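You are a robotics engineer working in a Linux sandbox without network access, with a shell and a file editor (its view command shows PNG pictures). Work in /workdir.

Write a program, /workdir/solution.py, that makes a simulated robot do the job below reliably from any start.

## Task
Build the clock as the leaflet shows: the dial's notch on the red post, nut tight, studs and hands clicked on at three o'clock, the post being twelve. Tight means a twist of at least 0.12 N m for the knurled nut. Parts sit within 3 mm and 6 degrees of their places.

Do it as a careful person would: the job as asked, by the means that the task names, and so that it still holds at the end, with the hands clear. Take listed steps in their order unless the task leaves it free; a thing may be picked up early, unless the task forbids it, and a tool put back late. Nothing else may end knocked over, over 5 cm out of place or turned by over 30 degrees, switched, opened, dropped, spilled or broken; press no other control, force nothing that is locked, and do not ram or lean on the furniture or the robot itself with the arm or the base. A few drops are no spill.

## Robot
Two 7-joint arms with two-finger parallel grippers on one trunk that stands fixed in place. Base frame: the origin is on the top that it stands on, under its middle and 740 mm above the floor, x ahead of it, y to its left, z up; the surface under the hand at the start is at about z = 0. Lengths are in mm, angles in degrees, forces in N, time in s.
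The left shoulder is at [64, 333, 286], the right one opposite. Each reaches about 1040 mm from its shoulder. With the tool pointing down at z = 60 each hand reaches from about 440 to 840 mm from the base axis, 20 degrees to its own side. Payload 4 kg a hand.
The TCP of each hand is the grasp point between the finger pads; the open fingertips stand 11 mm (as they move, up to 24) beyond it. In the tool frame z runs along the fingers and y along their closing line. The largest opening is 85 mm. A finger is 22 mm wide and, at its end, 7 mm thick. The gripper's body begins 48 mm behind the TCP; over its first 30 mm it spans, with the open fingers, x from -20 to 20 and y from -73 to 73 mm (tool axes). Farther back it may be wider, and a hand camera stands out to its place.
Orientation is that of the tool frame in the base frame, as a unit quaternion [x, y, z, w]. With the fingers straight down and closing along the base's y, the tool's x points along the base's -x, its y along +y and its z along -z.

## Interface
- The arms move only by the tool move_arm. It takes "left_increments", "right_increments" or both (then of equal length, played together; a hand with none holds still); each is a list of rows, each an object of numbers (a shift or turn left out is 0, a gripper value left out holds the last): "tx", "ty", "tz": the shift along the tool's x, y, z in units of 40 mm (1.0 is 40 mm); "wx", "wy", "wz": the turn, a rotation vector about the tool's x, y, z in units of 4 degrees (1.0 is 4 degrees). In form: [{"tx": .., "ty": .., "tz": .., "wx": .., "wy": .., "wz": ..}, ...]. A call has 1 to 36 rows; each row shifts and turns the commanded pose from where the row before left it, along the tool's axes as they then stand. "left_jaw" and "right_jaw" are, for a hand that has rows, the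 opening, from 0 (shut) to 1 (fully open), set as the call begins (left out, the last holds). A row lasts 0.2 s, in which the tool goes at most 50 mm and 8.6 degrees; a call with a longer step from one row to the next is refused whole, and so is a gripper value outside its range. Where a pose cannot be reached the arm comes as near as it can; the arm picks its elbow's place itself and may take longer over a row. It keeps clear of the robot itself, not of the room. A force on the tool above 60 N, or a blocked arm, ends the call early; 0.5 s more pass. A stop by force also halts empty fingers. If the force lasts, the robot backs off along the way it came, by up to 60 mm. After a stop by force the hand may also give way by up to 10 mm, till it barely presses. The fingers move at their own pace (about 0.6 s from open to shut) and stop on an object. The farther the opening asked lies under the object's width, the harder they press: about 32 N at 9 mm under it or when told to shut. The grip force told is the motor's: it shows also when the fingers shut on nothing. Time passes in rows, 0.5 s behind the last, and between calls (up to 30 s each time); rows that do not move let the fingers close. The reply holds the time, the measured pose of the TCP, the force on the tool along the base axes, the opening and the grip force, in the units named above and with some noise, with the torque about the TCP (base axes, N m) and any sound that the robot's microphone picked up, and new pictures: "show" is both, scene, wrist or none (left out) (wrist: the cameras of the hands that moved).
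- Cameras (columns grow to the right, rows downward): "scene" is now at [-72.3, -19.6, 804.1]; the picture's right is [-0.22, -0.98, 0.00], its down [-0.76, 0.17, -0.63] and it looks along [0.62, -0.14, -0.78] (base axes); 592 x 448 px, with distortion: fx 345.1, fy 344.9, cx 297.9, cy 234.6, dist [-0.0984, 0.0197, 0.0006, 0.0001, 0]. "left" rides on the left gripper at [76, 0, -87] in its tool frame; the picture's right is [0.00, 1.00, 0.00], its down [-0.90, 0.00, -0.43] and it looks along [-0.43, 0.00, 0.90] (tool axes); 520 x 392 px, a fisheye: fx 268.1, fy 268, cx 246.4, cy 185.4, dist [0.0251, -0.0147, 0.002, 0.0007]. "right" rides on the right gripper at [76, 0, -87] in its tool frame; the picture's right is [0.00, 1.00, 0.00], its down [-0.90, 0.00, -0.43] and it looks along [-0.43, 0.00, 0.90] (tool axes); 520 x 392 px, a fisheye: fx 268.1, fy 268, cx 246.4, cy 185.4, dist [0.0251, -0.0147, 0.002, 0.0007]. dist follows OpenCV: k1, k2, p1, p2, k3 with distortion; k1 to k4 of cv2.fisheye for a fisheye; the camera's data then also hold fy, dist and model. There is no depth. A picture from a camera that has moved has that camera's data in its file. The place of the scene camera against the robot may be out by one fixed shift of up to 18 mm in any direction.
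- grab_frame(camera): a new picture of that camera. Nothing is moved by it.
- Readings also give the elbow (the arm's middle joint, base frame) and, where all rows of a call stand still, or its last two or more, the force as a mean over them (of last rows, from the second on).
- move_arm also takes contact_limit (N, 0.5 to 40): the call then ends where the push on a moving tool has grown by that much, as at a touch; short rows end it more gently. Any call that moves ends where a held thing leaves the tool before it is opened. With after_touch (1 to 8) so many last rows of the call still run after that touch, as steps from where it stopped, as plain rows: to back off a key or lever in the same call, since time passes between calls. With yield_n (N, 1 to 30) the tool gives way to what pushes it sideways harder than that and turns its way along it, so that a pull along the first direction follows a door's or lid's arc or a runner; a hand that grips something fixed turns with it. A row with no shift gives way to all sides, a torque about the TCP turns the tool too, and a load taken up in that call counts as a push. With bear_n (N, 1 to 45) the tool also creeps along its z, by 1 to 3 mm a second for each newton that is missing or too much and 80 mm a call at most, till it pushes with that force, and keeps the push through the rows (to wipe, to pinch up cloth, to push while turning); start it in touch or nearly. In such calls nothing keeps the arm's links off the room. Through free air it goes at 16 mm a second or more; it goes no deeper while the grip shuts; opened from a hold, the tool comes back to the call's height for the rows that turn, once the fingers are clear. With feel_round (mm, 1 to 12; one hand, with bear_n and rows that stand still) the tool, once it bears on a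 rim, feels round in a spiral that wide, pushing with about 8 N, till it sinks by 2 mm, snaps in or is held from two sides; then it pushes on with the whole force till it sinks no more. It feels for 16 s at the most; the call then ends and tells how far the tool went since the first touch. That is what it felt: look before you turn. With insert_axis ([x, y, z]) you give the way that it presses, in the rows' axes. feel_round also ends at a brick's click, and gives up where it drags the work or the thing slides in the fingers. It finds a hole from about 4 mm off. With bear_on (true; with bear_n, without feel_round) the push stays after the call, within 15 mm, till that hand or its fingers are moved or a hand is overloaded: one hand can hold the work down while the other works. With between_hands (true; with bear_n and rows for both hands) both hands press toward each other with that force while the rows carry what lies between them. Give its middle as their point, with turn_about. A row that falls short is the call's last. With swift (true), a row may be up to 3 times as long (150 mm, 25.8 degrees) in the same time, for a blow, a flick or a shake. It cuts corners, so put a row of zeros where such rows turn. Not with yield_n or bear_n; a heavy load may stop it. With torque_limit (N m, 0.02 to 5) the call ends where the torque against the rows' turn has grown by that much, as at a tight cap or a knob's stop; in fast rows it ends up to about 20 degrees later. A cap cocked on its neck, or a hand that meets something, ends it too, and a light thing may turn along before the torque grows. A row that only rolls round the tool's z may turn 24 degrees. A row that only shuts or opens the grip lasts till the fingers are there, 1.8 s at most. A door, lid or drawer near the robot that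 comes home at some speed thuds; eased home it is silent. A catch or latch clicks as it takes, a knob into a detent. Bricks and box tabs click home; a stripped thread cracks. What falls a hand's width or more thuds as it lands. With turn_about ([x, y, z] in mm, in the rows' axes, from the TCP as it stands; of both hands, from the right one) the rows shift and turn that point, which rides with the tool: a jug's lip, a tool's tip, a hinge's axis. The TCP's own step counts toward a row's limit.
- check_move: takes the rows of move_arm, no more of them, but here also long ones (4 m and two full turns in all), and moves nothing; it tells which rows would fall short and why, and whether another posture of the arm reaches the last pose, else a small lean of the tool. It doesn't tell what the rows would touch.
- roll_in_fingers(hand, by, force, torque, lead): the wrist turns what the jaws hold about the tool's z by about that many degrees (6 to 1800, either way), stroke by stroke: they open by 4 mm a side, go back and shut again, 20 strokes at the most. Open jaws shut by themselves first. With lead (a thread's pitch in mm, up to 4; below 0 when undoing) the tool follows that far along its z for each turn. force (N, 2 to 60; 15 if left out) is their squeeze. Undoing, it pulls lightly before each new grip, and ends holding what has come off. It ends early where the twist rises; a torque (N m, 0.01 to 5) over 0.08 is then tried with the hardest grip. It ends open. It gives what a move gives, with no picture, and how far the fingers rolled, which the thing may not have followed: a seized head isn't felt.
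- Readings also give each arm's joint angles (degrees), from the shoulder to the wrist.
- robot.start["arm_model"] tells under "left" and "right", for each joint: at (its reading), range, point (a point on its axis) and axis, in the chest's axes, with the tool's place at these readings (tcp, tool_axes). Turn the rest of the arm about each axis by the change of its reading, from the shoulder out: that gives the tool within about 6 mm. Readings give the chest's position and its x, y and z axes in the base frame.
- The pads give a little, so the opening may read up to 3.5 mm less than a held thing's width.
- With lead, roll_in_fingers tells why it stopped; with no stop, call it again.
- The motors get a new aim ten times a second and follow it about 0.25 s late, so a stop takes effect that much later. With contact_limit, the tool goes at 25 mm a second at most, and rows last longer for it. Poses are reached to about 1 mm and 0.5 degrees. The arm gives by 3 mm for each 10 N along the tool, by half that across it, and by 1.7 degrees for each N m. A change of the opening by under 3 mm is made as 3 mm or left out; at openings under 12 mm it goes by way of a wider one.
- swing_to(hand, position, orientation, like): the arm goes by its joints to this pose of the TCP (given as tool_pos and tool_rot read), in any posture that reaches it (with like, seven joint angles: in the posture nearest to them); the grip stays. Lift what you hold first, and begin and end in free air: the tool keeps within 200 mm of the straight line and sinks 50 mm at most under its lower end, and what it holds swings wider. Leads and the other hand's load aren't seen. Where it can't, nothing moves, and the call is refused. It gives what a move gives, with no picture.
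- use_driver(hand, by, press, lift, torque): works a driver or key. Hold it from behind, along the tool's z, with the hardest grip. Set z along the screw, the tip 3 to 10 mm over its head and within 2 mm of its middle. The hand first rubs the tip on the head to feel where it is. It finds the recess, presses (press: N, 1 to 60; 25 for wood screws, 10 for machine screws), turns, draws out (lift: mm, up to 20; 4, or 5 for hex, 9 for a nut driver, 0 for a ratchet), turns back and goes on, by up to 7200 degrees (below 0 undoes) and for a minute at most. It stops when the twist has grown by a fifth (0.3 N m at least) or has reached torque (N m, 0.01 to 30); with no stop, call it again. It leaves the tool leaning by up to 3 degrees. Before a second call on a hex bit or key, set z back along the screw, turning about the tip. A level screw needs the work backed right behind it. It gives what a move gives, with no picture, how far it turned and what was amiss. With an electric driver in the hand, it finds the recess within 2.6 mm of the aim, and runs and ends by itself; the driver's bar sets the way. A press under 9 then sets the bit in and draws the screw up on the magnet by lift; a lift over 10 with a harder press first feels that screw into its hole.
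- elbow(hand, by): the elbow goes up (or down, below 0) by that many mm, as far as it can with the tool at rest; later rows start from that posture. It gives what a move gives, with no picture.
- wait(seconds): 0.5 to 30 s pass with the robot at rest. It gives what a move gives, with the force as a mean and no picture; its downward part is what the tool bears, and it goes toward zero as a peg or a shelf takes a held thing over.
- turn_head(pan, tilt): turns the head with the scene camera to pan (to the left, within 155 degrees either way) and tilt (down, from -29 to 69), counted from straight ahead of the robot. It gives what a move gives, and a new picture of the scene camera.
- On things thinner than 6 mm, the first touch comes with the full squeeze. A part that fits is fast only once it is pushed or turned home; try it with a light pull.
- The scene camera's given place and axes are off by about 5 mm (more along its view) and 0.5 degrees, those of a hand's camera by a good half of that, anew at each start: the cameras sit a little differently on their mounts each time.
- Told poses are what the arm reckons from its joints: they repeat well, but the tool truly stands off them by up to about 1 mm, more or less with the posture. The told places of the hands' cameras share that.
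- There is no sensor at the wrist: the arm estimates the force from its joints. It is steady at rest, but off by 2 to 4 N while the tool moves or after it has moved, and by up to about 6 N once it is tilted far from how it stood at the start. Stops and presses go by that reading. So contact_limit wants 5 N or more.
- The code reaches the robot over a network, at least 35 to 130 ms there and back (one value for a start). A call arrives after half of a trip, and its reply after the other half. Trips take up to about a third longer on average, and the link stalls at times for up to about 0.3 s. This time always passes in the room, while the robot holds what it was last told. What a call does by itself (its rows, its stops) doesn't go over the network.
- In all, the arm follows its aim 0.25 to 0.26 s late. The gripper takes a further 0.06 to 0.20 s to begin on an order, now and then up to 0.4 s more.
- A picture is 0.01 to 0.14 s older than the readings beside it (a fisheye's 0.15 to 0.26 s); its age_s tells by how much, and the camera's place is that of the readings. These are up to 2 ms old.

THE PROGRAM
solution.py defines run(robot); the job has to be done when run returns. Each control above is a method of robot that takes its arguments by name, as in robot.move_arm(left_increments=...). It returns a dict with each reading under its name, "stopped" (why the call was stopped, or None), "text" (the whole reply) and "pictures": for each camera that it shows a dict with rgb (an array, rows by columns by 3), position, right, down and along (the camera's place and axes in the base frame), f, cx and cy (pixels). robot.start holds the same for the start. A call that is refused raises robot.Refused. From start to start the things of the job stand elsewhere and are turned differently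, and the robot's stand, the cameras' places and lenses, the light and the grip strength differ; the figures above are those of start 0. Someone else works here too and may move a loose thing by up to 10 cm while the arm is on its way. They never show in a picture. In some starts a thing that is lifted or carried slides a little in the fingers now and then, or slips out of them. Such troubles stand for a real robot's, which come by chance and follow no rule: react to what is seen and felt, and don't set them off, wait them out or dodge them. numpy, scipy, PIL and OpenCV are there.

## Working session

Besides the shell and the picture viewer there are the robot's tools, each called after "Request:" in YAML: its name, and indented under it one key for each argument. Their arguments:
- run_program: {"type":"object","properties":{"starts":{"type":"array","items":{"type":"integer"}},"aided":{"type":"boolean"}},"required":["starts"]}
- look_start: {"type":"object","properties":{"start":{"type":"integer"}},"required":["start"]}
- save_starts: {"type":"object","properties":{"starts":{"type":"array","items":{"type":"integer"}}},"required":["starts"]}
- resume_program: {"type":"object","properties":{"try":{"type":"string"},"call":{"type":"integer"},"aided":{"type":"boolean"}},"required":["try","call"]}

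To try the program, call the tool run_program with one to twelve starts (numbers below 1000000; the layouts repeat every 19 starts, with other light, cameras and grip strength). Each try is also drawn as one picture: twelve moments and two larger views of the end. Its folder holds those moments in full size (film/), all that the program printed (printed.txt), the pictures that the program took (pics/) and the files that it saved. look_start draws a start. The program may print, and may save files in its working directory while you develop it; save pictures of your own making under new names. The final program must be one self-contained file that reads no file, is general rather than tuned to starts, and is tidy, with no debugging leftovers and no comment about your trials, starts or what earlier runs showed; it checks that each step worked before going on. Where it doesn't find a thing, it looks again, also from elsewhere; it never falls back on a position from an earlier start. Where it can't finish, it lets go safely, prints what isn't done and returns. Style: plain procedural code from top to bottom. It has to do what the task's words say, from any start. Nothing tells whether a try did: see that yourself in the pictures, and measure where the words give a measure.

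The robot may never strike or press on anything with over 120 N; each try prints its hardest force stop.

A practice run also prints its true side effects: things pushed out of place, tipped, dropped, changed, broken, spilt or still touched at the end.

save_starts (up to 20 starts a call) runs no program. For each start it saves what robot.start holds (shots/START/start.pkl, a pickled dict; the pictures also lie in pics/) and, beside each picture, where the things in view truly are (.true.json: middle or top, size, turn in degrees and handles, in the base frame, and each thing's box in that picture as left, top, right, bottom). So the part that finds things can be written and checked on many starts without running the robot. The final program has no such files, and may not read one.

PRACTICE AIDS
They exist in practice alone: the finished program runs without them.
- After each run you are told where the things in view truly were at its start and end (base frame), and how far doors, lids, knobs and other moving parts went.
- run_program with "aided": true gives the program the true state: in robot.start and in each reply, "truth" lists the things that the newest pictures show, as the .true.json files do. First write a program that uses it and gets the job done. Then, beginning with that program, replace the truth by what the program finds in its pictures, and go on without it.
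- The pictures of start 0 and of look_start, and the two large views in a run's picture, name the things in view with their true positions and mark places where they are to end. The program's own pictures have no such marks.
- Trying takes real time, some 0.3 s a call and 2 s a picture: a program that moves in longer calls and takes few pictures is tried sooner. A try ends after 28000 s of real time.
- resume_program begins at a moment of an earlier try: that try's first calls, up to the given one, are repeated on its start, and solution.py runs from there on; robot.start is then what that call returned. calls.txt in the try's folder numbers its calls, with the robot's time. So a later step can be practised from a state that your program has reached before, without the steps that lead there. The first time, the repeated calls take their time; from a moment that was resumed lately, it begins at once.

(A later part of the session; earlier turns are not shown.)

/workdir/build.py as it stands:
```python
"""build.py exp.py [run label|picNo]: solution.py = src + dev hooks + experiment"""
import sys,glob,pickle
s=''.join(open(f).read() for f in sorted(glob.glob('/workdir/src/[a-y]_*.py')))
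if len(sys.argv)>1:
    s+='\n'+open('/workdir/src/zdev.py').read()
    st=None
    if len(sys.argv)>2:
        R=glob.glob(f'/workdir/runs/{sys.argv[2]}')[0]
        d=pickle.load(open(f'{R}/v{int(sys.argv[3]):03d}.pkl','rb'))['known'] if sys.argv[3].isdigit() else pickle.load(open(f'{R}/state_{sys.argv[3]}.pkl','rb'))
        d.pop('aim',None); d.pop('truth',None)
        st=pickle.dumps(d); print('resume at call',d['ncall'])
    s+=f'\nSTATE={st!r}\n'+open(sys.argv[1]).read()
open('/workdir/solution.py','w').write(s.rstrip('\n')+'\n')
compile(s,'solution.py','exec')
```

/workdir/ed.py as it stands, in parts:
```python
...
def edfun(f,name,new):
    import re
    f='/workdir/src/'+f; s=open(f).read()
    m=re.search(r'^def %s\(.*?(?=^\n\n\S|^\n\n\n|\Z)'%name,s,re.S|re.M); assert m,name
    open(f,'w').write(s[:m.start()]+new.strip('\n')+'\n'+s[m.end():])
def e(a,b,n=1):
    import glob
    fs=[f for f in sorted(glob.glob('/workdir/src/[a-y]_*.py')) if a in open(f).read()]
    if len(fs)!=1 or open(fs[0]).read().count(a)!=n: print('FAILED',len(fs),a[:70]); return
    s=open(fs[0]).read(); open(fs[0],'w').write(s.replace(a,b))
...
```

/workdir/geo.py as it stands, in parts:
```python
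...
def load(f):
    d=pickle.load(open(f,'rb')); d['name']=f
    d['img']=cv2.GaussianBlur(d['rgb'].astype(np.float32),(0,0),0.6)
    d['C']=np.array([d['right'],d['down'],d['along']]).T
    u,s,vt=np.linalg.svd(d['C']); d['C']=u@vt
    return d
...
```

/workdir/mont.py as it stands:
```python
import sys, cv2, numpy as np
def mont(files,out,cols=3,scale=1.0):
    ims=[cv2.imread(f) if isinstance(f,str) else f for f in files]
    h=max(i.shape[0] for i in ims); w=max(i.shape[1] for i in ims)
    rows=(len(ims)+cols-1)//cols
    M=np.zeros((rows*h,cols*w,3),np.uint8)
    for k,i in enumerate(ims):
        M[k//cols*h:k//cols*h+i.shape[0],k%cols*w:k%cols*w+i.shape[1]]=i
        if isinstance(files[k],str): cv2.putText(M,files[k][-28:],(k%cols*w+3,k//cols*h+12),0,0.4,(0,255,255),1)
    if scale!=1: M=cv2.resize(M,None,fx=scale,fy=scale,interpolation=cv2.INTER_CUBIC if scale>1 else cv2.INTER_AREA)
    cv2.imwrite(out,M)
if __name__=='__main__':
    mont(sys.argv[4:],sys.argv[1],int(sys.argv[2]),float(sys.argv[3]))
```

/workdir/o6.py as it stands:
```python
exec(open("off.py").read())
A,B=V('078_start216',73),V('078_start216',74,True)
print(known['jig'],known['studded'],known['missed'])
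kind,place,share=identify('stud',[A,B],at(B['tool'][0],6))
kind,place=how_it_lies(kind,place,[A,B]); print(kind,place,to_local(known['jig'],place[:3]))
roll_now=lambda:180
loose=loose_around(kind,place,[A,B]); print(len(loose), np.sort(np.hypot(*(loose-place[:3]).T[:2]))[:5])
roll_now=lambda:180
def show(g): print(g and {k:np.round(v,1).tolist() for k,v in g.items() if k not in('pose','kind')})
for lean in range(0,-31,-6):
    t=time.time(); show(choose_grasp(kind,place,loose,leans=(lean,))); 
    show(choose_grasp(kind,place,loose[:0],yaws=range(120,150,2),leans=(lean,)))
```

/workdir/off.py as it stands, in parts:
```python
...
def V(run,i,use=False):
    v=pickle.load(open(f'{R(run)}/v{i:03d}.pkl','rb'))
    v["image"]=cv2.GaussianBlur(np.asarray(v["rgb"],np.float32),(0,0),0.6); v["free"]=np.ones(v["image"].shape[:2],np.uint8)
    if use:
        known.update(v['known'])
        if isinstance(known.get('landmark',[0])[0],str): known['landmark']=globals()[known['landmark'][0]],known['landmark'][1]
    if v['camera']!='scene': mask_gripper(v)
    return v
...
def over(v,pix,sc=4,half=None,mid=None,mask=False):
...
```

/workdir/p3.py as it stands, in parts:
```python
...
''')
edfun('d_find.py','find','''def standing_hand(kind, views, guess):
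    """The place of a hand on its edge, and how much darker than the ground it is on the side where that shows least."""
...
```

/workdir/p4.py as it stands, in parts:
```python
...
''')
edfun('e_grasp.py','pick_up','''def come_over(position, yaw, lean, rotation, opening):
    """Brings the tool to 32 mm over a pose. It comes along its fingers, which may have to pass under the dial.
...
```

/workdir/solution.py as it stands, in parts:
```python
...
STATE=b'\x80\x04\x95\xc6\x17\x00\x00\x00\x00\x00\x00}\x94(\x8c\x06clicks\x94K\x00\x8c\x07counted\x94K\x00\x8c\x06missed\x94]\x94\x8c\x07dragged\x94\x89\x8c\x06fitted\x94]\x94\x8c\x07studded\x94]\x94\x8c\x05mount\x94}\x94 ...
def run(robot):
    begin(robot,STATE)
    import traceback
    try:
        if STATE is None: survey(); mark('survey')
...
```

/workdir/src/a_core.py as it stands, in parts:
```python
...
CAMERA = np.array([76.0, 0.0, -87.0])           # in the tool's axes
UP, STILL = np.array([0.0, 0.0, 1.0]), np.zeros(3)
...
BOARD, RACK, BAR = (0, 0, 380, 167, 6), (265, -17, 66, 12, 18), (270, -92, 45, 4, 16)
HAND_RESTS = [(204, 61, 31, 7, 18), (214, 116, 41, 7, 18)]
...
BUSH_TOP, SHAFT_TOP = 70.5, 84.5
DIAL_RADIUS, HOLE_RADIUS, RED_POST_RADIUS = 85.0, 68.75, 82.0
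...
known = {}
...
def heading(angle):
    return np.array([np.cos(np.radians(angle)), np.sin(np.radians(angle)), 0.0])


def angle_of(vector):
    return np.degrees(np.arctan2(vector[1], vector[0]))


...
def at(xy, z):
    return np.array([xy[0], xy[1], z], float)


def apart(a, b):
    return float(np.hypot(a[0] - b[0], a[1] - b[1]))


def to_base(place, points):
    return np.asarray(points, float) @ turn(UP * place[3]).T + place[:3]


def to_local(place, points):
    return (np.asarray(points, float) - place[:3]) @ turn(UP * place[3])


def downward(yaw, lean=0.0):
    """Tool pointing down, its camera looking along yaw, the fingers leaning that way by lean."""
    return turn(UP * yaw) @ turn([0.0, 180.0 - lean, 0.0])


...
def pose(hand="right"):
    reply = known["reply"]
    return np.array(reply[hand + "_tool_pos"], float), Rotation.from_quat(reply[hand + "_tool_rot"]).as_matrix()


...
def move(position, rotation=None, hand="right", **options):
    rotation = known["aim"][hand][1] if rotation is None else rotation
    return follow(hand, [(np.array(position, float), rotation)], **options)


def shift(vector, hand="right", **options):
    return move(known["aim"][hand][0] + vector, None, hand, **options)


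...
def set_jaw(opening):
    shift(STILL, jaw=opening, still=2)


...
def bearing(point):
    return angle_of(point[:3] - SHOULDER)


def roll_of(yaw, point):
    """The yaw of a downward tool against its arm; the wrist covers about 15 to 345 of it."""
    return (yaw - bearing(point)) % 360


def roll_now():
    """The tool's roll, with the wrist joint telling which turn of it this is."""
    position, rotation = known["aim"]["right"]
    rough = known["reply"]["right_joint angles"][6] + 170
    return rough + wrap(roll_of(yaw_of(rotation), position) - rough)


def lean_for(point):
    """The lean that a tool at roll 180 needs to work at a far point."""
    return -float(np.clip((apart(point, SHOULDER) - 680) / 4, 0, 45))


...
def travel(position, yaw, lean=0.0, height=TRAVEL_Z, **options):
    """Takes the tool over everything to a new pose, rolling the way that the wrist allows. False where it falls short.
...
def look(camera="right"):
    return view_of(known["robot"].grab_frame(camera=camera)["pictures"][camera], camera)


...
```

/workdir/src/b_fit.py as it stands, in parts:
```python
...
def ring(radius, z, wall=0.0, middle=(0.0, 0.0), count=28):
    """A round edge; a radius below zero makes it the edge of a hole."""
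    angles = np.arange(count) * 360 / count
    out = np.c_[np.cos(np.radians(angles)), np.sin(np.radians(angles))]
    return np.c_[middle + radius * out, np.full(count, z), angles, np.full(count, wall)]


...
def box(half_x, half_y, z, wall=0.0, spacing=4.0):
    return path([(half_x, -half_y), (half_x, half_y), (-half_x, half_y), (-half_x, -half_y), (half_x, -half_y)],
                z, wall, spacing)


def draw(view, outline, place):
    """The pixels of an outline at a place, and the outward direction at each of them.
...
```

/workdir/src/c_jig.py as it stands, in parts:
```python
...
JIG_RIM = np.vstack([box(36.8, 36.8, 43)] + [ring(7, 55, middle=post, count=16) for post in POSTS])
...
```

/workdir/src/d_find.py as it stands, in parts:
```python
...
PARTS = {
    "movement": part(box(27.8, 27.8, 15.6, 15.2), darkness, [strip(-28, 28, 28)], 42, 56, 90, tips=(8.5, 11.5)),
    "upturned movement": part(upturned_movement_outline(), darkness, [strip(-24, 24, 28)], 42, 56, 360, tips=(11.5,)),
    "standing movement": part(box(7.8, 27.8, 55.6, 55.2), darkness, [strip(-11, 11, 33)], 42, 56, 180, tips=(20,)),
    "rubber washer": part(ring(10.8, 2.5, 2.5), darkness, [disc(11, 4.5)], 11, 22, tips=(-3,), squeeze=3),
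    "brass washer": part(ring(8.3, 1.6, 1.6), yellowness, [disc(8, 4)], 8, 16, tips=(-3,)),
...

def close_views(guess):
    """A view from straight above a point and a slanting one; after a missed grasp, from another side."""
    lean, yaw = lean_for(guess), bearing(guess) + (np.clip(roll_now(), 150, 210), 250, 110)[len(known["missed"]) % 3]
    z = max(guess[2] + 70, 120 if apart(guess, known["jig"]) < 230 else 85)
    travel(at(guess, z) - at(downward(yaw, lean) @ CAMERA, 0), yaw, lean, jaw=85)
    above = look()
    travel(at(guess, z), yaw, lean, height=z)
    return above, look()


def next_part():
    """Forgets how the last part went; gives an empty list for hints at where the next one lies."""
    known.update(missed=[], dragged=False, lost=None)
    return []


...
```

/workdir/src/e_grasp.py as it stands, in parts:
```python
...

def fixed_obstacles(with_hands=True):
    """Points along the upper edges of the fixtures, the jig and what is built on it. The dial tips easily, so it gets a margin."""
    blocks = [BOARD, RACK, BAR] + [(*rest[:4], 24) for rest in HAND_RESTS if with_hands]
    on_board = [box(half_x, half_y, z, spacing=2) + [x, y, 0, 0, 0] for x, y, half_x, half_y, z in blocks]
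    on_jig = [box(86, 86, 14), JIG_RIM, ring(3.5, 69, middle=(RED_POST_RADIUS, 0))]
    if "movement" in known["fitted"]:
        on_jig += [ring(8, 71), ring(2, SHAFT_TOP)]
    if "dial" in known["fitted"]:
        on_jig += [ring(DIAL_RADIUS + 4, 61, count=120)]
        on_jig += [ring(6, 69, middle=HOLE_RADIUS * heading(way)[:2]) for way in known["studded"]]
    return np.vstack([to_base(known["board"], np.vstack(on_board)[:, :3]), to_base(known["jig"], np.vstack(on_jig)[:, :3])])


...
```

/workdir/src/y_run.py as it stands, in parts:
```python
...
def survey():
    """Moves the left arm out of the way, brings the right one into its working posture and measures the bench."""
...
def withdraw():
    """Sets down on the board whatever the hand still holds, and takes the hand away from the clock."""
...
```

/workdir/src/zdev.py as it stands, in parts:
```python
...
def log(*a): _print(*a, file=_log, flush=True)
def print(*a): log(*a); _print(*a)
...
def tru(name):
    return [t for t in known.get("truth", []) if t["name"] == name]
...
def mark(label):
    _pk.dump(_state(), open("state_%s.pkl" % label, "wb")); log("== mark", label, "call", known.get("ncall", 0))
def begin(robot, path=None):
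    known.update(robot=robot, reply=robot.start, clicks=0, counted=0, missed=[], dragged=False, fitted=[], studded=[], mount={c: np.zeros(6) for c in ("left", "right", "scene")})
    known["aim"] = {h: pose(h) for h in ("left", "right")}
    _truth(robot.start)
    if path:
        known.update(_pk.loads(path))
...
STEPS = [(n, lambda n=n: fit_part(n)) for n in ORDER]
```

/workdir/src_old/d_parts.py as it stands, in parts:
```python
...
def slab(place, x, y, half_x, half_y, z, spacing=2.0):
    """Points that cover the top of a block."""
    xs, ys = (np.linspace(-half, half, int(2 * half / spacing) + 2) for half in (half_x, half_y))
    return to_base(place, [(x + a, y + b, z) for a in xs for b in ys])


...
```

```bash
cd /workdir && cat > p5.py <<'E'
from ed import *
edfun('e_grasp.py','fixed_obstacles','''def slab(half_x, half_y, z):
    """Points along the edge of a block's top, and as far inwards as a finger beside a part could stand."""
    return np.vstack([box(half_x - inset, half_y - inset, z, spacing=3) for inset in range(0, min(half_y, 14), 2)])


def fixed_obstacles(with_hands=True):
    """Points on the tops of the fixtures, the jig and what is built on it. The dial tips easily, so it gets a margin."""
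    blocks = [BOARD, RACK, BAR] + [(*rest[:4], 24) for rest in HAND_RESTS if with_hands]
    on_board = [slab(half_x, half_y, z) + [x, y, 0, 0, 0] for x, y, half_x, half_y, z in blocks]
    on_jig = [slab(85, 85, 14), JIG_RIM, ring(3.5, 69, middle=(RED_POST_RADIUS, 0))]
    if "movement" in known["fitted"]:
        on_jig += [ring(8, 71), ring(2, SHAFT_TOP)]
    if "dial" in known["fitted"]:
        on_jig += [ring(DIAL_RADIUS + margin, 61, count=120) for margin in range(-20, 5, 4)]
        on_jig += [ring(6, 69, middle=HOLE_RADIUS * heading(way)[:2]) for way in known["studded"]]
    return np.vstack([to_base(known["board"], np.vstack(on_board)[:, :3]), to_base(known["jig"], np.vstack(on_jig)[:, :3])])
''')
E
python p5.py; sed -i 's/; $/; print(round(time.time()-t,1))/' o6.py; python o6.py; grep -n "fixed_obstacles" src/*.py; grep -h "clock jig" runs/076_start216/truth.txt | head -1 | cut -c1-200; python - <<'E'
import json,glob
f=sorted(glob.glob('/workdir/shots/*/pics/*scene*.true.json'))[0]
d=json.load(open(f)); 
for t in (d if isinstance(d,list) else d.get('things',d)):
    if 'jig' in str(t)[:60]: print(t)
E
```

```text
[ 712.32 -449.04    0.    225.54] [0, 90, 180] []
pin-up stud [ 666.58 -366.8     6.      0.      0.      0.  ] [-26.65 -90.25   6.  ]
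2 [8.6 8.6]
{'lean': 0, 'yaw': 474.2, 'offset': [8.0, -0.0, 25.8], 'tips': 1.5, 'entry': [-0.0, 0.0, 0.0], 'squeeze': 9, 'room': -6.8, 'opening': 22}
0.4
{'lean': 0, 'yaw': 120.0, 'offset': [8.0, 0.0, 25.8], 'tips': 1.5, 'entry': [-0.0, 0.0, 0.0], 'squeeze': 9, 'room': -5.7, 'opening': 22}
{'lean': -6, 'yaw': 484.2, 'offset': [7.7, 0.0, 27.8], 'tips': 1.5, 'entry': [-0.0, 0.0, 0.0], 'squeeze': 9, 'room': -2.1, 'opening': 22}
0.4
{'lean': -6, 'yaw': 120.0, 'offset': [7.7, 0.0, 27.8], 'tips': 1.5, 'entry': [-0.0, 0.0, 0.0], 'squeeze': 9, 'room': -1.1, 'opening': 22}
{'lean': -12, 'yaw': 484.2, 'offset': [7.0, 0.0, 29.7], 'tips': 1.5, 'entry': [-0.0, 0.0, 0.0], 'squeeze': 9, 'room': -2.1, 'opening': 22}
0.4
{'lean': -12, 'yaw': 130.0, 'offset': [7.0, -0.0, 29.7], 'tips': 1.5, 'entry': [-0.0, 0.0, 0.0], 'squeeze': 9, 'room': 1.2, 'opening': 22}
{'lean': -18, 'yaw': 134.2, 'offset': [3.2, 0.0, 30.5], 'tips': 1.5, 'entry': [-4.2, 4.3, 0.0], 'squeeze': 9, 'room': -0.8, 'opening': 22}
0.4
{'lean': -18, 'yaw': 136.0, 'offset': [6.1, 0.0, 31.4], 'tips': 1.5, 'entry': [-0.0, 0.0, 0.0], 'squeeze': 9, 'room': 0.5, 'opening': 22}
{'lean': -24, 'yaw': 134.2, 'offset': [2.1, 0.0, 31.8], 'tips': 1.5, 'entry': [-7.7, 7.9, 0.0], 'squeeze': 9, 'room': -0.4, 'opening': 22}
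0.4
{'lean': -24, 'yaw': 136.0, 'offset': [-2.4, -0.0, 29.8], 'tips': 1.5, 'entry': [-0.0, 0.0, 0.0], 'squeeze': 9, 'room': -0.2, 'opening': 22}
{'lean': -30, 'yaw': 134.2, 'offset': [0.8, 0.0, 32.9], 'tips': 1.5, 'entry': [-7.7, 7.9, 0.0], 'squeeze': 9, 'room': -1.0, 'opening': 22}
0.5
{'lean': -30, 'yaw': 136.0, 'offset': [-3.5, -0.0, 30.4], 'tips': 1.5, 'entry': [-0.0, 0.0, 0.0], 'squeeze': 9, 'room': 0.2, 'opening': 22}
src/e_grasp.py:14:def fixed_obstacles(with_hands=True):
src/e_grasp.py:56:    fixed, loose = (points[np.hypot(*(points - place[:3]).T[:2]) < 170] for points in (fixed_obstacles(not on_rest), loose))
src/e_grasp.py:145:    points = np.vstack([fixed_obstacles(), loose])
src/f_dial.py:99:    obstacles, straight = fixed_obstacles(), known["board"][3] + 180
src/f_dial.py:121:    obstacles = np.vstack([fixed_obstacles(), ground, to_base(jig, walls), to_base(board, PEDESTAL + ring(35, 0)[:, :3])])
src/h_turn.py:19:    obstacles = np.vstack([fixed_obstacles(), brass_around([view], to_base(board, [230, -40, 0]), 170)[::3]])
pic 1: clock jig [707.0, -455.0, 38.0] y134.0 t0; clock movement [423.0, -214.0, 30.0] y50.0 t0; rubber washer [623.0, -195.0, 17.0] y134.0 t0; poured dial [869.0, -612.0, 39.0] y99.0 t0; brass washer
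{'name': 'clock jig', 'centre': [583.0, -328.0, 38.0], 'size': [164.0, 176.0, 63.0], 'yaw': 134.0, 'tilt': 0, 'foot_top_z': [6.0, 69.0], 'box': [309, 192, 383, 250]}
```

```bash
cd /workdir && cat > o7.py <<'E'
exec(open("off.py").read())
ims=[]
for i in (4,6):
    V('076_start216',7,True); st=pickle.load(open('runs/076_start216/state_survey.pkl','rb')); known.update(st)
    v=V('076_start216',i-1)
    o=box(88,82,14,8)+[6,0,0,0,0]
    ims.append(over(v,draw(v,o,known['jig'])[0],sc=2,half=190,mid=(250,190)))
cv2.imwrite('v/m1.png',np.hstack(ims))
E
python o7.py
```

```text
(no output)
```

View /workdir/v/m1.png

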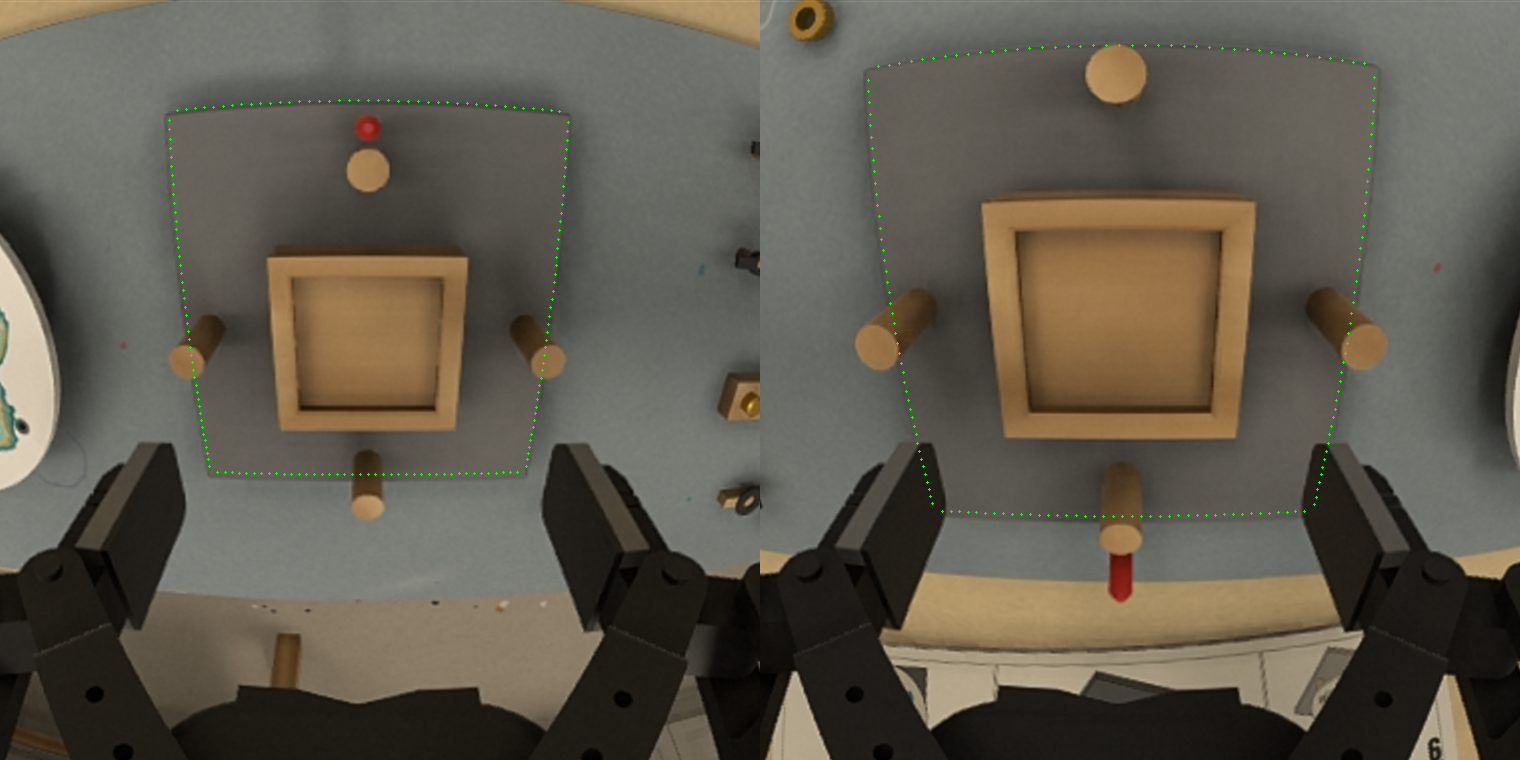

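```bash
cd /workdir && cat > p6.py <<'E'
from ed import *
e('''    on_jig = [slab(85, 85, 14), JIG_RIM''','''    on_jig = [slab(88.5, 82.5, 14) + [6, 0, 0, 0, 0], JIG_RIM''')
edfun('d_find.py','close_views','''def close_views(guess):
    """A view from straight above a point and a slanting one.

    After a missed grasp they are taken from another side, and beside the clock from the side that the dial doesn't hide."""
    lean, roll = lean_for(guess), (np.clip(roll_now(), 150, 210), 250, 110)[len(known["missed"]) % 3]
    z, over = max(guess[2] + 70, 120 if apart(guess, known["jig"]) < 230 else 85), guess[:3]
    if "dial" in known["fitted"] and guess[2] < 40 and apart(guess, known["jig"]) < 120:
        inward = angle_of(known["jig"][:3] - over)
        over, roll = over - 15 * heading(inward), roll if lean else np.clip(roll_of(inward, guess), 60, 300)
    yaw = bearing(guess) + roll
    travel(at(over, z) - at(downward(yaw, lean) @ CAMERA, 0), yaw, lean, jaw=85)
    above = look()
    travel(at(guess, z), yaw, lean, height=z)
    return above, look()
''')
E
python p6.py; grep -n "86\b" src/*.py
cat > pl.py <<'E'
_bo=bring_over
RNG=np.random.RandomState()
DROPS={}
PLAN={'movement':['side'],'brass washer':['plate'],'nut':['plate'],'stud':['plate',None,'plate',None,'plate'],'hour hand':['near'],'minute hand':['near']}
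def bring_over(grip, seat, ways):
    how=DROPS[grip['kind']].pop(0) if DROPS.get(grip['kind']) else None
    if not how or abs(grip['lean'])>40: return _bo(grip, seat, ways)
    jig,b,w=known['jig'],known['board'][3],PARTS[grip['kind']]['width']
    if how=='plate':
        rot=downward(b,-25); up=rot[:,2]/rot[2,2]
        P=at(jig,RNG.uniform(14,22)+4*(w==16))+(82+w/2+RNG.uniform(0.5,3))*heading(b)+RNG.uniform(-55,55)*heading(b+90)
        p=P-rot@grip['offset']
        travel(p+70*up,b,-25); move(p,step=10,still=1); set_jaw(w+10); shift(70*up,step=12)
    elif how=='near':
        yaw=bearing(jig)+RNG.uniform(100,260); p=at(jig,112)+RNG.uniform(95,115)*heading(b+RNG.uniform(-35,35))
        travel(p,yaw); set_jaw(w+14)
    elif how=='side':
        p=to_base(known['board'],[RNG.uniform(160,190),RNG.uniform(-70,-20),6+28+3]); yaw=bearing(p)+RNG.uniform(80,100)
        rot=downward(yaw,-84); mid=grip['offset']+[0,0,-8]
        travel(p-rot@mid+40*UP,yaw,-84); shift(-44*UP,step=3,contact_limit=5); set_jaw(60); set_jaw(75); shift(70*UP,step=8)
    known['lost']=pose()[0]
    look(); T=tru({'movement':'clock movement','nut':'knurled nut','stud':'hour stud'}.get(grip['kind'],grip['kind']))
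    T=min(T,key=lambda t:apart(t['centre'],p)+(t['centre'][2]>55)*30) if T else None
    log('DROP',grip['kind'],how,T and (np.round(to_local(jig,T['centre'])),T['centre'],T['tilt']))
    return None
def run(robot):
    begin(robot,STATE)
    RNG.seed(int(abs(robot.start['right_tool_pos'][0]*10)))
    DROPS.update({k:list(v) for k,v in PLAN.items()})
    import traceback
    try:
        if STATE is None: survey(); mark('survey')
        for name, step in STEPS:
            if name in known['fitted']: continue
            step(); known["fitted"].append(name); mark(name.replace(' ','_'))
        print('all done')
    except Trouble as trouble:
        print("Stopped:", trouble, known['fitted'])
    except Exception:
        print(traceback.format_exc()[-900:])
    withdraw()
E
python build.py pl.py
```

```text
src/a_core.py:13:SHOULDER = np.array([60.0, -330.0, 286.0])      # of the right arm, which does the work
src/e_grasp.py:157:    for yaw, lean in product(bearing(place) + np.arange(75, 286, 15), (0, -35)):
src/f_dial.py:119:    ground[np.abs(to_local(jig, ground)[:, :2]).max(1) < 86, 2] = JIG_LEVELS[0]
src/h_turn.py:58:    upright = dict(kind="stud", lean=-86, yaw=0.0, offset=grip["offset"] + 6 * UP @ grip["pose"][1] + [-4, 0, 0])
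```

Request:
run_program:
  starts: [1,2,4,5,6,7]
  aided: true

```text
start 1: the program ran to its end; ended at 1738 s after 986 calls; force stops 0; side effects: none; picture: runs/079_start1/film.png
truly, at the start (base frame, mm): clock jig middle [617.0, -343.0, 38.0], turned 137.0 degrees; clock movement middle [368.0, -83.0, 30.0], turned -152.0 degrees; rubber washer middle [521.0, -108.0, 17.0], turned 135.0 degrees; poured dial middle [773.0, -521.0, 39.0], turned 100.0 degrees; brass washer middle [486.0, -72.0, 17.0], turned 135.0 degrees; knurled nut middle [551.0, -241.0, 10.0], turned -134.0 degrees; hour stud middle [552.0, -92.0, 13.0], turned -133.0 degrees; hour stud middle [498.0, -137.0, 13.0], turned -16.0 degrees; hour stud middle [404.0, -145.0, 13.0], turned 29.0 degrees; hour stud middle [392.0, -8.0, 7.0], turned -125.0 degrees; hour hand middle [442.0, -245.0, 21.0], turned 135.0 degrees; minute hand middle [396.0, -277.0, 21.0], turned 45.0 degrees; leaflet middle [446.0, -555.0, 133.0], turned 135.0 degrees; clock work board middle [629.0, -346.0, 18.0], turned 135.0 degrees
truly, at the end (base frame, mm): clock jig middle [618.0, -343.0, 38.0], turned 138.0 degrees; clock movement middle [622.0, -338.0, 60.0], turned 138.0 degrees; rubber washer middle [621.0, -338.0, 54.0], turned 17.0 degrees; poured dial middle [622.0, -338.0, 58.0], turned 138.0 degrees; brass washer middle [621.0, -337.0, 62.0], turned -65.0 degrees; knurled nut middle [622.0, -338.0, 66.0], turned -145.0 degrees; hour stud middle [673.0, -385.0, 62.0], turned 123.0 degrees; hour stud middle [575.0, -389.0, 62.0], turned -142.0 degrees; hour stud middle [668.0, -287.0, 62.0], turned -148.0 degrees; hour stud middle [571.0, -292.0, 62.0], turned 143.0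 degrees; hour hand middle [611.0, -328.0, 74.0], turned 138.0 degrees; minute hand middle [606.0, -356.0, 81.0], turned 139.0 degrees; clock work board middle [630.0, -347.0, 18.0], turned 135.0 degrees; leaflet middle [446.0, -555.0, 133.0], turned 135.0 degrees
all done

start 2: the program ran to its end; ended at 2055 s after 1109 calls; force stops 0; side effects: none; picture: runs/079_start2/film.png
truly, at the start (base frame, mm): clock jig middle [591.0, -340.0, 38.0], turned 134.0 degrees; clock movement middle [660.0, -219.0, 30.0], turned 134.0 degrees; rubber washer middle [506.0, -80.0, 17.0], turned 134.0 degrees; poured dial middle [752.0, -496.0, 39.0], turned 99.0 degrees; brass washer middle [471.0, -44.0, 17.0], turned 134.0 degrees; knurled nut middle [501.0, -218.0, 10.0], turned -46.0 degrees; hour stud middle [540.0, -121.0, 13.0], turned 57.0 degrees; hour stud middle [446.0, -63.0, 13.0], turned -2.0 degrees; hour stud middle [476.0, -16.0, 13.0], turned 156.0 degrees; hour stud middle [364.0, -87.0, 13.0], turned -26.0 degrees; hour hand middle [425.0, -216.0, 21.0], turned 134.0 degrees; minute hand middle [379.0, -247.0, 21.0], turned 44.0 degrees; leaflet middle [472.0, -616.0, 133.0], turned 141.0 degrees; clock work board middle [611.0, -320.0, 18.0], turned 134.0 degrees
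truly, at the end (base frame, mm): clock jig middle [590.0, -339.0, 38.0], turned 135.0 degrees; clock movement middle [593.0, -335.0, 60.0], turned 45.0 degrees; rubber washer middle [593.0, -335.0, 54.0], turned 28.0 degrees; poured dial middle [592.0, -334.0, 58.0], turned 135.0 degrees; brass washer middle [593.0, -335.0, 62.0], turned -68.0 degrees; knurled nut middle [593.0, -335.0, 66.0], turned -88.0 degrees; hour stud middle [641.0, -286.0, 62.0], turned 64.0 degrees; hour stud middle [543.0, -286.0, 62.0], turned -101.0 degrees; hour stud middle [544.0, -384.0, 62.0], turned -168.0 degrees; hour stud middle [642.0, -383.0, 62.0], turned -167.0 degrees; hour hand middle [583.0, -325.0, 74.0], turned 135.0 degrees; minute hand middle [576.0, -351.0, 81.0], turned 133.0 degrees; clock work board middle [611.0, -320.0, 18.0], turned 134.0 degrees
all done

start 4: the program ran to its end; ended at 1889 s after 1036 calls; force stops 0; side effects: none; picture: runs/079_start4/film.png
truly, at the start (base frame, mm): clock jig middle [645.0, -472.0, 38.0], turned 135.0 degrees; clock movement middle [680.0, -309.0, 30.0], turned 43.0 degrees; rubber washer middle [557.0, -214.0, 17.0], turned 135.0 degrees; poured dial middle [808.0, -627.0, 39.0], turned 100.0 degrees; brass washer middle [522.0, -178.0, 17.0], turned 135.0 degrees; knurled nut middle [602.0, -361.0, 10.0], turned -148.0 degrees; hour stud middle [578.0, -266.0, 13.0], turned 80.0 degrees; hour stud middle [539.0, -174.0, 13.0], turned 161.0 degrees; hour stud middle [509.0, -224.0, 13.0], turned -88.0 degrees; hour stud middle [475.0, -177.0, 13.0], turned -171.0 degrees; hour hand middle [477.0, -351.0, 21.0], turned 135.0 degrees; minute hand middle [432.0, -383.0, 21.0], turned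 45.0 degrees; leaflet middle [425.0, -639.0, 133.0], turned 140.0 degrees; clock work board middle [665.0, -452.0, 18.0], turned 135.0 degrees
truly, at the end (base frame, mm): clock jig middle [645.0, -473.0, 38.0], turned 135.0 degrees; clock movement middle [650.0, -468.0, 60.0], turned -45.0 degrees; rubber washer middle [650.0, -469.0, 54.0], turned 170.0 degrees; poured dial middle [650.0, -469.0, 58.0], turned 135.0 degrees; brass washer middle [650.0, -468.0, 62.0], turned -69.0 degrees; knurled nut middle [650.0, -468.0, 66.0], turned 100.0 degrees; hour stud middle [602.0, -420.0, 62.0], turned 168.0 degrees; hour stud middle [601.0, -518.0, 62.0], turned -57.0 degrees; hour stud middle [699.0, -518.0, 62.0], turned -170.0 degrees; hour stud middle [699.0, -421.0, 62.0], turned 102.0 degrees; hour hand middle [640.0, -458.0, 74.0], turned 135.0 degrees; minute hand middle [631.0, -435.0, 63.0], turned 46.0 degrees; clock work board middle [665.0, -452.0, 18.0], turned 135.0 degrees; leaflet middle [425.0, -639.0, 133.0], turned 140.0 degrees
Stopped: the minute hand isn't clicked on ['movement', 'rubber washer', 'dial', 'brass washer', 'nut', 'studs', 'hour hand']

start 5: the program ran to its end; ended at 1206 s after 485 calls; force stops 0; side effects: none; picture: runs/079_start5/film.png
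truly, at the start (base frame, mm): clock jig middle [653.0, -436.0, 38.0], turned -129.0 degrees; clock movement middle [719.0, -251.0, 30.0], turned 122.0 degrees; rubber washer middle [592.0, -178.0, 17.0], turned 135.0 degrees; poured dial middle [843.0, -592.0, 39.0], turned 100.0 degrees; brass washer middle [557.0, -143.0, 17.0], turned 135.0 degrees; hour stud middle [511.0, -259.0, 13.0], turned 140.0 degrees; hour stud middle [622.0, -150.0, 13.0], turned 108.0 degrees; hour stud middle [486.0, -225.0, 13.0], turned -39.0 degrees; hour stud middle [527.0, -118.0, 13.0], turned 17.0 degrees; hour hand middle [513.0, -315.0, 21.0], turned 135.0 degrees; minute hand middle [467.0, -347.0, 21.0], turned 45.0 degrees; leaflet middle [514.0, -680.0, 133.0], turned 138.0 degrees
truly, at the end (base frame, mm): clock jig middle [653.0, -436.0, 38.0], turned -129.0 degrees; clock movement middle [648.0, -431.0, 60.0], turned 51.0 degrees; rubber washer middle [648.0, -432.0, 54.0], turned 27.0 degrees; poured dial middle [648.0, -431.0, 58.0], turned -129.0 degrees; knurled nut middle [648.0, -432.0, 67.0], turned 137.0 degrees; hour stud middle [511.0, -259.0, 13.0], turned 140.0 degrees; hour stud middle [622.0, -150.0, 13.0], turned 108.0 degrees; hour stud middle [486.0, -225.0, 13.0], turned -39.0 degrees; hour stud middle [527.0, -118.0, 13.0], turned 17.0 degrees; hour hand middle [513.0, -315.0, 21.0], turned 135.0 degrees; minute hand middle [467.0, -347.0, 21.0], turned 45.0 degrees; clock work board middle [700.0, -417.0, 18.0], turned 135.0 degrees; leaflet middle [514.0, -680.0, 133.0], turned 138.0 degrees
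Stopped: the nut is nowhere in sight ['movement', 'rubber washer', 'dial', 'brass washer']

start 6: the program ran to its end; ended at 1048 s after 394 calls; force stops 0; side effects: none; picture: runs/079_start6/film.png
truly, at the start (base frame, mm): clock jig middle [639.0, -385.0, 38.0], turned 135.0 degrees; clock movement middle [621.0, -163.0, 30.0], turned -171.0 degrees; rubber washer middle [549.0, -127.0, 17.0], turned 135.0 degrees; poured dial middle [803.0, -538.0, 39.0], turned 100.0 degrees; brass washer middle [513.0, -92.0, 17.0], turned 135.0 degrees; knurled nut middle [523.0, -245.0, 10.0], turned -86.0 degrees; hour stud middle [535.0, -187.0, 13.0], turned 91.0 degrees; hour stud middle [424.0, -190.0, 13.0], turned -129.0 degrees; hour stud middle [520.0, -153.0, 13.0], turned 124.0 degrees; hour stud middle [398.0, -114.0, 13.0], turned -101.0 degrees; hour hand middle [470.0, -264.0, 21.0], turned 135.0 degrees; minute hand middle [425.0, -297.0, 21.0], turned 45.0 degrees; leaflet middle [400.0, -553.0, 133.0], turned 135.0 degrees; clock work board middle [659.0, -364.0, 18.0], turned 135.0 degrees
truly, at the end (base frame, mm): clock jig middle [639.0, -385.0, 38.0], turned 135.0 degrees; clock movement middle [643.0, -381.0, 60.0], turned 136.0 degrees; rubber washer middle [642.0, -381.0, 54.0], turned 10.0 degrees; poured dial middle [643.0, -381.0, 58.0], turned 135.0 degrees; brass washer middle [643.0, -380.0, 62.0], turned -83.0 degrees; knurled nut middle [643.0, -380.0, 67.0], turned -38.0 degrees; hour stud middle [536.0, -192.0, 11.0], turned 92.0 degrees; hour stud middle [424.0, -190.0, 13.0], turned -129.0 degrees; hour stud middle [520.0, -153.0, 13.0], turned 124.0 degrees; hour stud middle [398.0, -114.0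, 13.0], turned -101.0 degrees; hour hand middle [470.0, -264.0, 21.0], turned 136.0 degrees; minute hand middle [425.0, -297.0, 21.0], turned 45.0 degrees; clock work board middle [659.0, -365.0, 18.0], turned 135.0 degrees; leaflet middle [400.0, -553.0, 133.0], turned 135.0 degrees
Stopped: the nut is nowhere in sight ['movement', 'rubber washer', 'dial', 'brass washer']

start 7: the program ran to its end; ended at 1231 s after 703 calls; force stops 0; side effects: none; picture: runs/079_start7/film.png
truly, at the start (base frame, mm): clock jig middle [707.0, -456.0, 38.0], turned 134.0 degrees; clock movement middle [423.0, -214.0, 30.0], turned 50.0 degrees; rubber washer middle [623.0, -195.0, 17.0], turned 134.0 degrees; poured dial middle [868.0, -613.0, 39.0], turned 99.0 degrees; brass washer middle [589.0, -160.0, 17.0], turned 134.0 degrees; knurled nut middle [713.0, -301.0, 10.0], turned -158.0 degrees; hour stud middle [593.0, -272.0, 19.0], turned -46.0 degrees; hour stud middle [614.0, -151.0, 13.0], turned 163.0 degrees; hour stud middle [535.0, -247.0, 13.0], turned -64.0 degrees; hour stud middle [539.0, -105.0, 13.0], turned -38.0 degrees; hour hand middle [542.0, -331.0, 21.0], turned 134.0 degrees; minute hand middle [496.0, -363.0, 21.0], turned 44.0 degrees; leaflet middle [483.0, -652.0, 133.0], turned 140.0 degrees; clock work board middle [728.0, -436.0, 18.0], turned 134.0 degrees
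truly, at the end (base frame, mm): clock jig middle [708.0, -456.0, 38.0], turned 134.0 degrees; clock movement middle [712.0, -451.0, 60.0], turned 134.0 degrees; rubber washer middle [712.0, -450.0, 54.0], turned 170.0 degrees; poured dial middle [712.0, -451.0, 58.0], turned 134.0 degrees; knurled nut middle [712.0, -451.0, 66.0], turned 139.0 degrees; hour stud middle [762.0, -404.0, 62.0], turned 78.0 degrees; hour stud middle [664.0, -402.0, 62.0], turned -160.0 degrees; hour stud middle [662.0, -499.0, 62.0], turned -62.0 degrees; hour stud middle [760.0, -501.0, 62.0], turned -11.0 degrees; hour hand middle [702.0, -440.0, 74.0], turned 134.0 degrees; minute hand middle [695.0, -468.0, 81.0], turned 135.0 degrees; clock work board middle [728.0, -436.0, 18.0], turned 134.0 degrees; leaflet middle [483.0, -652.0, 133.0], turned 140.0 degrees
all done
```

```bash
cd /workdir && cat > sh.sh <<'E'
grep -v "^   \[" runs/$1/log.txt | grep -v "candidates\|  track\|last look" | sed "s/'//g; s/np.float64//; s/, entry: \[-*0.0, -*0.0, -*0.0\]//; s/squeeze: [0-9.]*, //; s/\(\.[0-9][0-9]\)[0-9]*/\1/g; s/  */ /g; s/array//g" | cut -c1-150
E
for s in 5 6; do echo "#### $s"; sh sh.sh 079_start$s | sed -n '/mark brass_washer/,$p' | head -32; done
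```

```text
#### 5
== mark brass_washer call 310
 found nut [ 611.16 -256.97 7.5 0. ] 0.78
 grasp ({lean: 0, yaw: 214.9, offset: [0.0, 0.0, 25.7], tips: 1.5, room: 3, opening: 26}, (-145.13))
DROP nut plate (([-92., 78., 13.]), [629.0, -310.0, 13.0], 90)
 found lying nut [ 628.74 -310.54 4.78 145.16] 0.79
 grasp ({lean: -18, yaw: 0.0, offset: [-8.3, -0.0, 30.4], tips: 5, room: 1.0, opening: 20.5}, (-214.83))
 found lying nut [ 628.59 -309.95 6.54 144.23] 0.85
 grasp ({lean: -24, yaw: 0.0, offset: [-9.3, 0.0, 30.5], tips: 5, room: 0.4, opening: 26}, (-215.76))
 drag [ 0. 45. 0.] 16.25 77.01 0 110
 found lying nut [ 631.51 -294.64 5.02 39.23] 0.59
 grasp ({lean: 0, yaw: 180.0, offset: [-8.0, -0.0, 27.2], tips: 3, room: 2.4, opening: 26}, (-140.76))
 free spot 108.25 [ 145. -110. 13.] -270.0
 found nut [ 673.88 -231.03 7.82 0. ] 0.82
 grasp ({lean: 0, yaw: 154.9, offset: [0.0, 0.0, 25.7], tips: 1.5, room: 3, opening: 26}, (-205.13))
 in hand nut [-0.25 0. ] 0.35 true -1.53
 threaded to 70.40 [ 0.88 -0.41 7.8 ]
 height nut top [ 0.22 -0.7 0.08 0. ] 0.85
 found lying stud [ 485.78 -225.71 7.7 158.86] 0.41
 found lying stud [ 512.13 -258.03 11.5 212.62] 0.56
 found lying stud [ 621.5 -148.95 10.57 239.1 ] 0.48
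 found lying stud [ 485.85 -225.95 8.62 123.61] 0.41
 found lying nut [ 709.38 -482.48 49.73 142.42] 0.39
Stopped: the nut is nowhere in sight [movement, rubber washer, dial, brass washer]
#### 6
== mark brass_washer call 257
 found nut [ 521.82 -245.84 4.5 0. ] 0.78
 grasp ({lean: 0, yaw: 225.8, offset: [0.0, 0.0, 25.7], tips: 1.5, room: 3, opening: 26}, (-134.17))
DROP nut plate (([ -28., -113., 10.]), [583.0, -283.0, 10.0], 180)
 found nut [ 582.87 -283.93 7.82 0. ] 0.96
 grasp ({lean: 0, yaw: 305.8, offset: [0.0, 0.0, 25.7], tips: 1.5, room: 3, opening: 26}, (-54.17))
 in hand nut [0.61 0. ] 0.35 true -0.26
 threaded to 63.80 [-0.22 0.29 1.2 ]
 height nut top [ 0.34 0.57 -0.54 0. ] 0.5
 found lying stud [ 534.27 -193.63 4.58 343.41] 0.5
 found lying stud [ 398.84 -114.45 10.7 227.08] 0.5
 found lying stud [ 423.98 -191.67 9.28 119.41] 0.43
 found lying nut [ 608.67 -348.7 2.52 162.23] 0.37
 found pin-up stud [ 519.43 -153.84 4.78 0. ] 0.73
 found lying stud [ 534.27 -193.34 3.86 345.16] 0.56
 found lying nut [ 586.24 -437.96 54.12 44.47] 0.42
Stopped: the nut is nowhere in sight [movement, rubber washer, dial, brass washer]
```

```bash
cd /workdir && sh sh.sh 079_start4 | sed -n '/mark hour_hand/,$p' | head -50
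```

```text
== mark hour_hand call 786
 found minute hand [ 448.04 -399.14 16.27 134.88 0. -1.31] 0.91
 lies 17.69 0.32 0.00
 grasp ({lean: 0, yaw: 0.0, offset: [0.0, 0.0, 22.8], tips: -1.5, room: 3, opening: 22}, (-225.11))
DROP minute hand near (([ 11., -132., 8.]), [548.0, -383.0, 8.0], 3)
 found minute hand [ 562.16 -402.35 4.7 126.49 0. 3.41] 0.93
 lies 5.41 3.85 -0.33
 grasp ({lean: -6, yaw: 0.0, offset: [-0.2, 0.0, 26.6], tips: 1.2, room: 3, opening: 22}, (-233.51))
 in hand minute hand [-0.19 -0.05] 0.63 true 23.75
 lowered to [-0.5 -0.18 5.97]
 felt to [2.9 6.72 2.17]
 height minute hand [-0.17 0.15 0.29 11.81] 0.32
 found hour hand [ 649.04 -467.49 70.5 135. 0. -0.98] 0.77
 found minute hand [ 564.7 -500.45 47.12 97.54 0. -0.72] 0.21
 found minute hand [ 559.44 -481.63 49.56 300.26 0. 15.01] 0.21
 found minute hand [ 512.37 -253.58 11.94 315.18 0. 2.67] 0.27
 found minute hand [ 574.82 -493.82 -10.54 300.37 0. 17.12] 0.24
 found minute hand [ 568.35 -509.5 17.68 97.34 0. -13.89] 0.19
 found minute hand [ 461.15 -245.81 12.66 314.24 0. -0.54] 0.27
 found hour hand [ 700.22 -401.69 -2.5 145.13 0. 7.25] 0.28
 found hour hand [ 692.82 -544.09 41.57 213.94 0. -26.44] 0.18
 found hour hand [ 713.25 -409.37 42.79 309.09 0. 18.51] 0.22
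 found minute hand [ 650.7 -504.13 57.77 185.79 0. 25.6 ] 0.33
 standing [ 641.35 -461.27 73.85 221.14 0. 17.92] 0.21
 drag [-21.65 12.5 0. ] 11.48 62.27 0 110
 found minute hand [ 640.98 -456.69 75.15 227.06 0. 16.07] 0.78
 lies 78.48 17.00 2.56
 grasp ({lean: 0, yaw: 0.0, offset: [0.0, 0.0, 25.5], tips: 1.2, room: -3.4, opening: 16.5}, (-132.94))
 drag [ 6.47 24.15 0. ] 11.79 182.69 0 110
 found minute hand [ 643.66 -454.13 76.35 209. 0. 17.1 ] 0.71
 lies 80.19 18.12 2.84
 grasp ({lean: -6, yaw: 0.0, offset: [-0.2, 0.0, 26.6], tips: 1.2, room: -2.3, opening: 16.5}, (-151.00))
 found minute hand [ 645.6 -461.19 75.71 189.28 0. 16.32] 0.71
 lies 78.71 17.48 1.98
 grasp ({lean: -18, yaw: 0.0, offset: [-1.4, 0.0, 28.7], tips: 1.2, room: -2.7, opening: 22}, (-170.71))
 drag [11.65 43.47 0. ] 7.11 197.37 0 107.14
 found minute hand [ 646.96 -451.22 61. 137.28 0. 2.33] 0.73
 lies 63.55 3.76 1.19
 grasp ({lean: -30, yaw: 0.0, offset: [-3.3, -0.0, 30.1], tips: 1.2, room: -3.5, opening: 22}, (-222.72))
 found minute hand [ 647.58 -450.98 59.82 137.13 0. 2.63] 0.82
 lies 60.49 3.14 -0.06
 grasp ({lean: -30, yaw: 0.0, offset: [-3.3, -0.0, 30.1], tips: 1.2, room: -4.8, opening: 22}, (-222.87))
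 drag [21.65 12.5 0. ] 11.78 168.36 0 108.94
 found minute hand [ 647.5 -450.82 60.5 136.14 0. 2.35] 0.71
 lies 61.30 3.16 -0.04
 grasp ({lean: -30, yaw: 0.0, offset: [-3.4, -0.0, 30.1], tips: 1.2, room: -4.6, opening: 22}, (-223.85))
 found minute hand [ 647.24 -450.68 60.66 135.94 0. 0.86] 0.78
 lies 61.31 2.17 -0.36
 grasp ({lean: -30, yaw: 0.0, offset: [-3.4, -0.0, 30.1], tips: 1.2, room: -6.6, opening: 22}, (-224.05))
 drag [21.65 12.5 0. ] 11.79 183.38 0 109.19
```

```bash
cd /workdir && grep -h "roll_in" runs/079_start6/log.txt | cut -c1-420 | head -4;  grep -h "roll_in" runs/079_start5/log.txt | cut -c1-420 | head -2; grep -h "roll_in" runs/079_start7/log.txt | cut -c1-420 | head -4; for R in runs/0[4-7]*; do [ -f $R/truth.txt ] || continue; grep -o "knurled nut \[[^]]*, 6[5-8].0\] y[^ ]* t[0-9]*" $R/truth.txt | tail -1 | awk -v r=$R '{print r, $5, $7}'; done | awk '{k=$2" "$3; c[k]++; if ($3!="t0") l[k]=l[k]" "$1} END{for (k in c) print k, c[k], l[k]}'
```

```text
   [307] t546 roll_in_fingers{hand: right, by: 1800, force: 20, torque: 0.18, lead: 0.75} p[642.4, -379.4, 90.4] e[-1.   3.2 -0.5] F[1.0, 0.8, -1.0] g24.0/0.0  {'fingers rolled': 910.0, 'strokes': 6}
   [314] t619 roll_in_fingers{hand: right, by: 1800, force: 20, torque: 0.18, lead: 0.75} p[642.8, -380.7, 90.3] e[-0.2  0.9 -0.7] F[-1.5, 0.3, -0.5] g24.0/0.0  {'fingers rolled': 910.0, 'strokes': 6}
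   [321] t693 roll_in_fingers{hand: right, by: 1800, force: 20, torque: 0.18, lead: 0.75} p[643.3, -381.2, 90.6] e[ 0.8  0.9 -0.1] F[0.9, 0.5, 0.6] g24.0/0.1  {'fingers rolled': 910.0, 'strokes': 6}
   [328] t767 roll_in_fingers{hand: right, by: 1800, force: 20, torque: 0.18, lead: 0.75} p[643.7, -381.8, 90.9] e[-0.2  0.4 -0.4] F[0.7, 0.0, -0.8] g24.0/0.0  {'fingers rolled': 910.0, 'strokes': 6}
   [406] t718 roll_in_fingers{hand: right, by: 1800, force: 20, torque: 0.18, lead: 0.75} p[647.7, -430.6, 91.5] e[ 0.  -1.9  0.9] F[-1.1, -1.0, 1.6] g24.0/0.1  {'fingers rolled': 910.0, 'strokes': 6}
   [413] t791 roll_in_fingers{hand: right, by: 1800, force: 20, torque: 0.18, lead: 0.75} p[647.9, -432.6, 90.3] e[ 0.3 -3.  -0.4] F[1.6, -3.4, 0.9] g24.8/0.1  {'fingers rolled': 910.0, 'strokes': 6}
   [267] t492 roll_in_fingers{hand: right, by: 1800, force: 20, torque: 0.18, lead: 0.75} p[710.9, -451.7, 89.2] e[ 1.4  0.  -2.4] F[-1.2, 1.9, 0.1] g24.4/0.0  {'fingers rolled': 900.0, 'strokes': 6}
   [274] t564 roll_in_fingers{hand: right, by: 1800, force: 20, torque: 0.18, lead: 0.75} p[710.0, -451.7, 89.3] e[-0.5  0.1 -1.9] F[-1.4, 0.2, 0.0] g23.9/0.1  {'fingers rolled': 890.0, 'strokes': 6}
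   [281] t614 roll_in_fingers{hand: right, by: 1800, force: 20, torque: 0.18, lead: 0.75} p[710.6, -451.5, 91.0] e[1.2 0.3 0.1] F[1.5, 2.4, 0.7] g23.9/0.2 the twist at the wrist rose to the torque asked for {'fingers rolled': 363.0, 'strokes': 5}
66.0] t0 72 
67.0] t180 2  runs/079_start5 runs/079_start6
```

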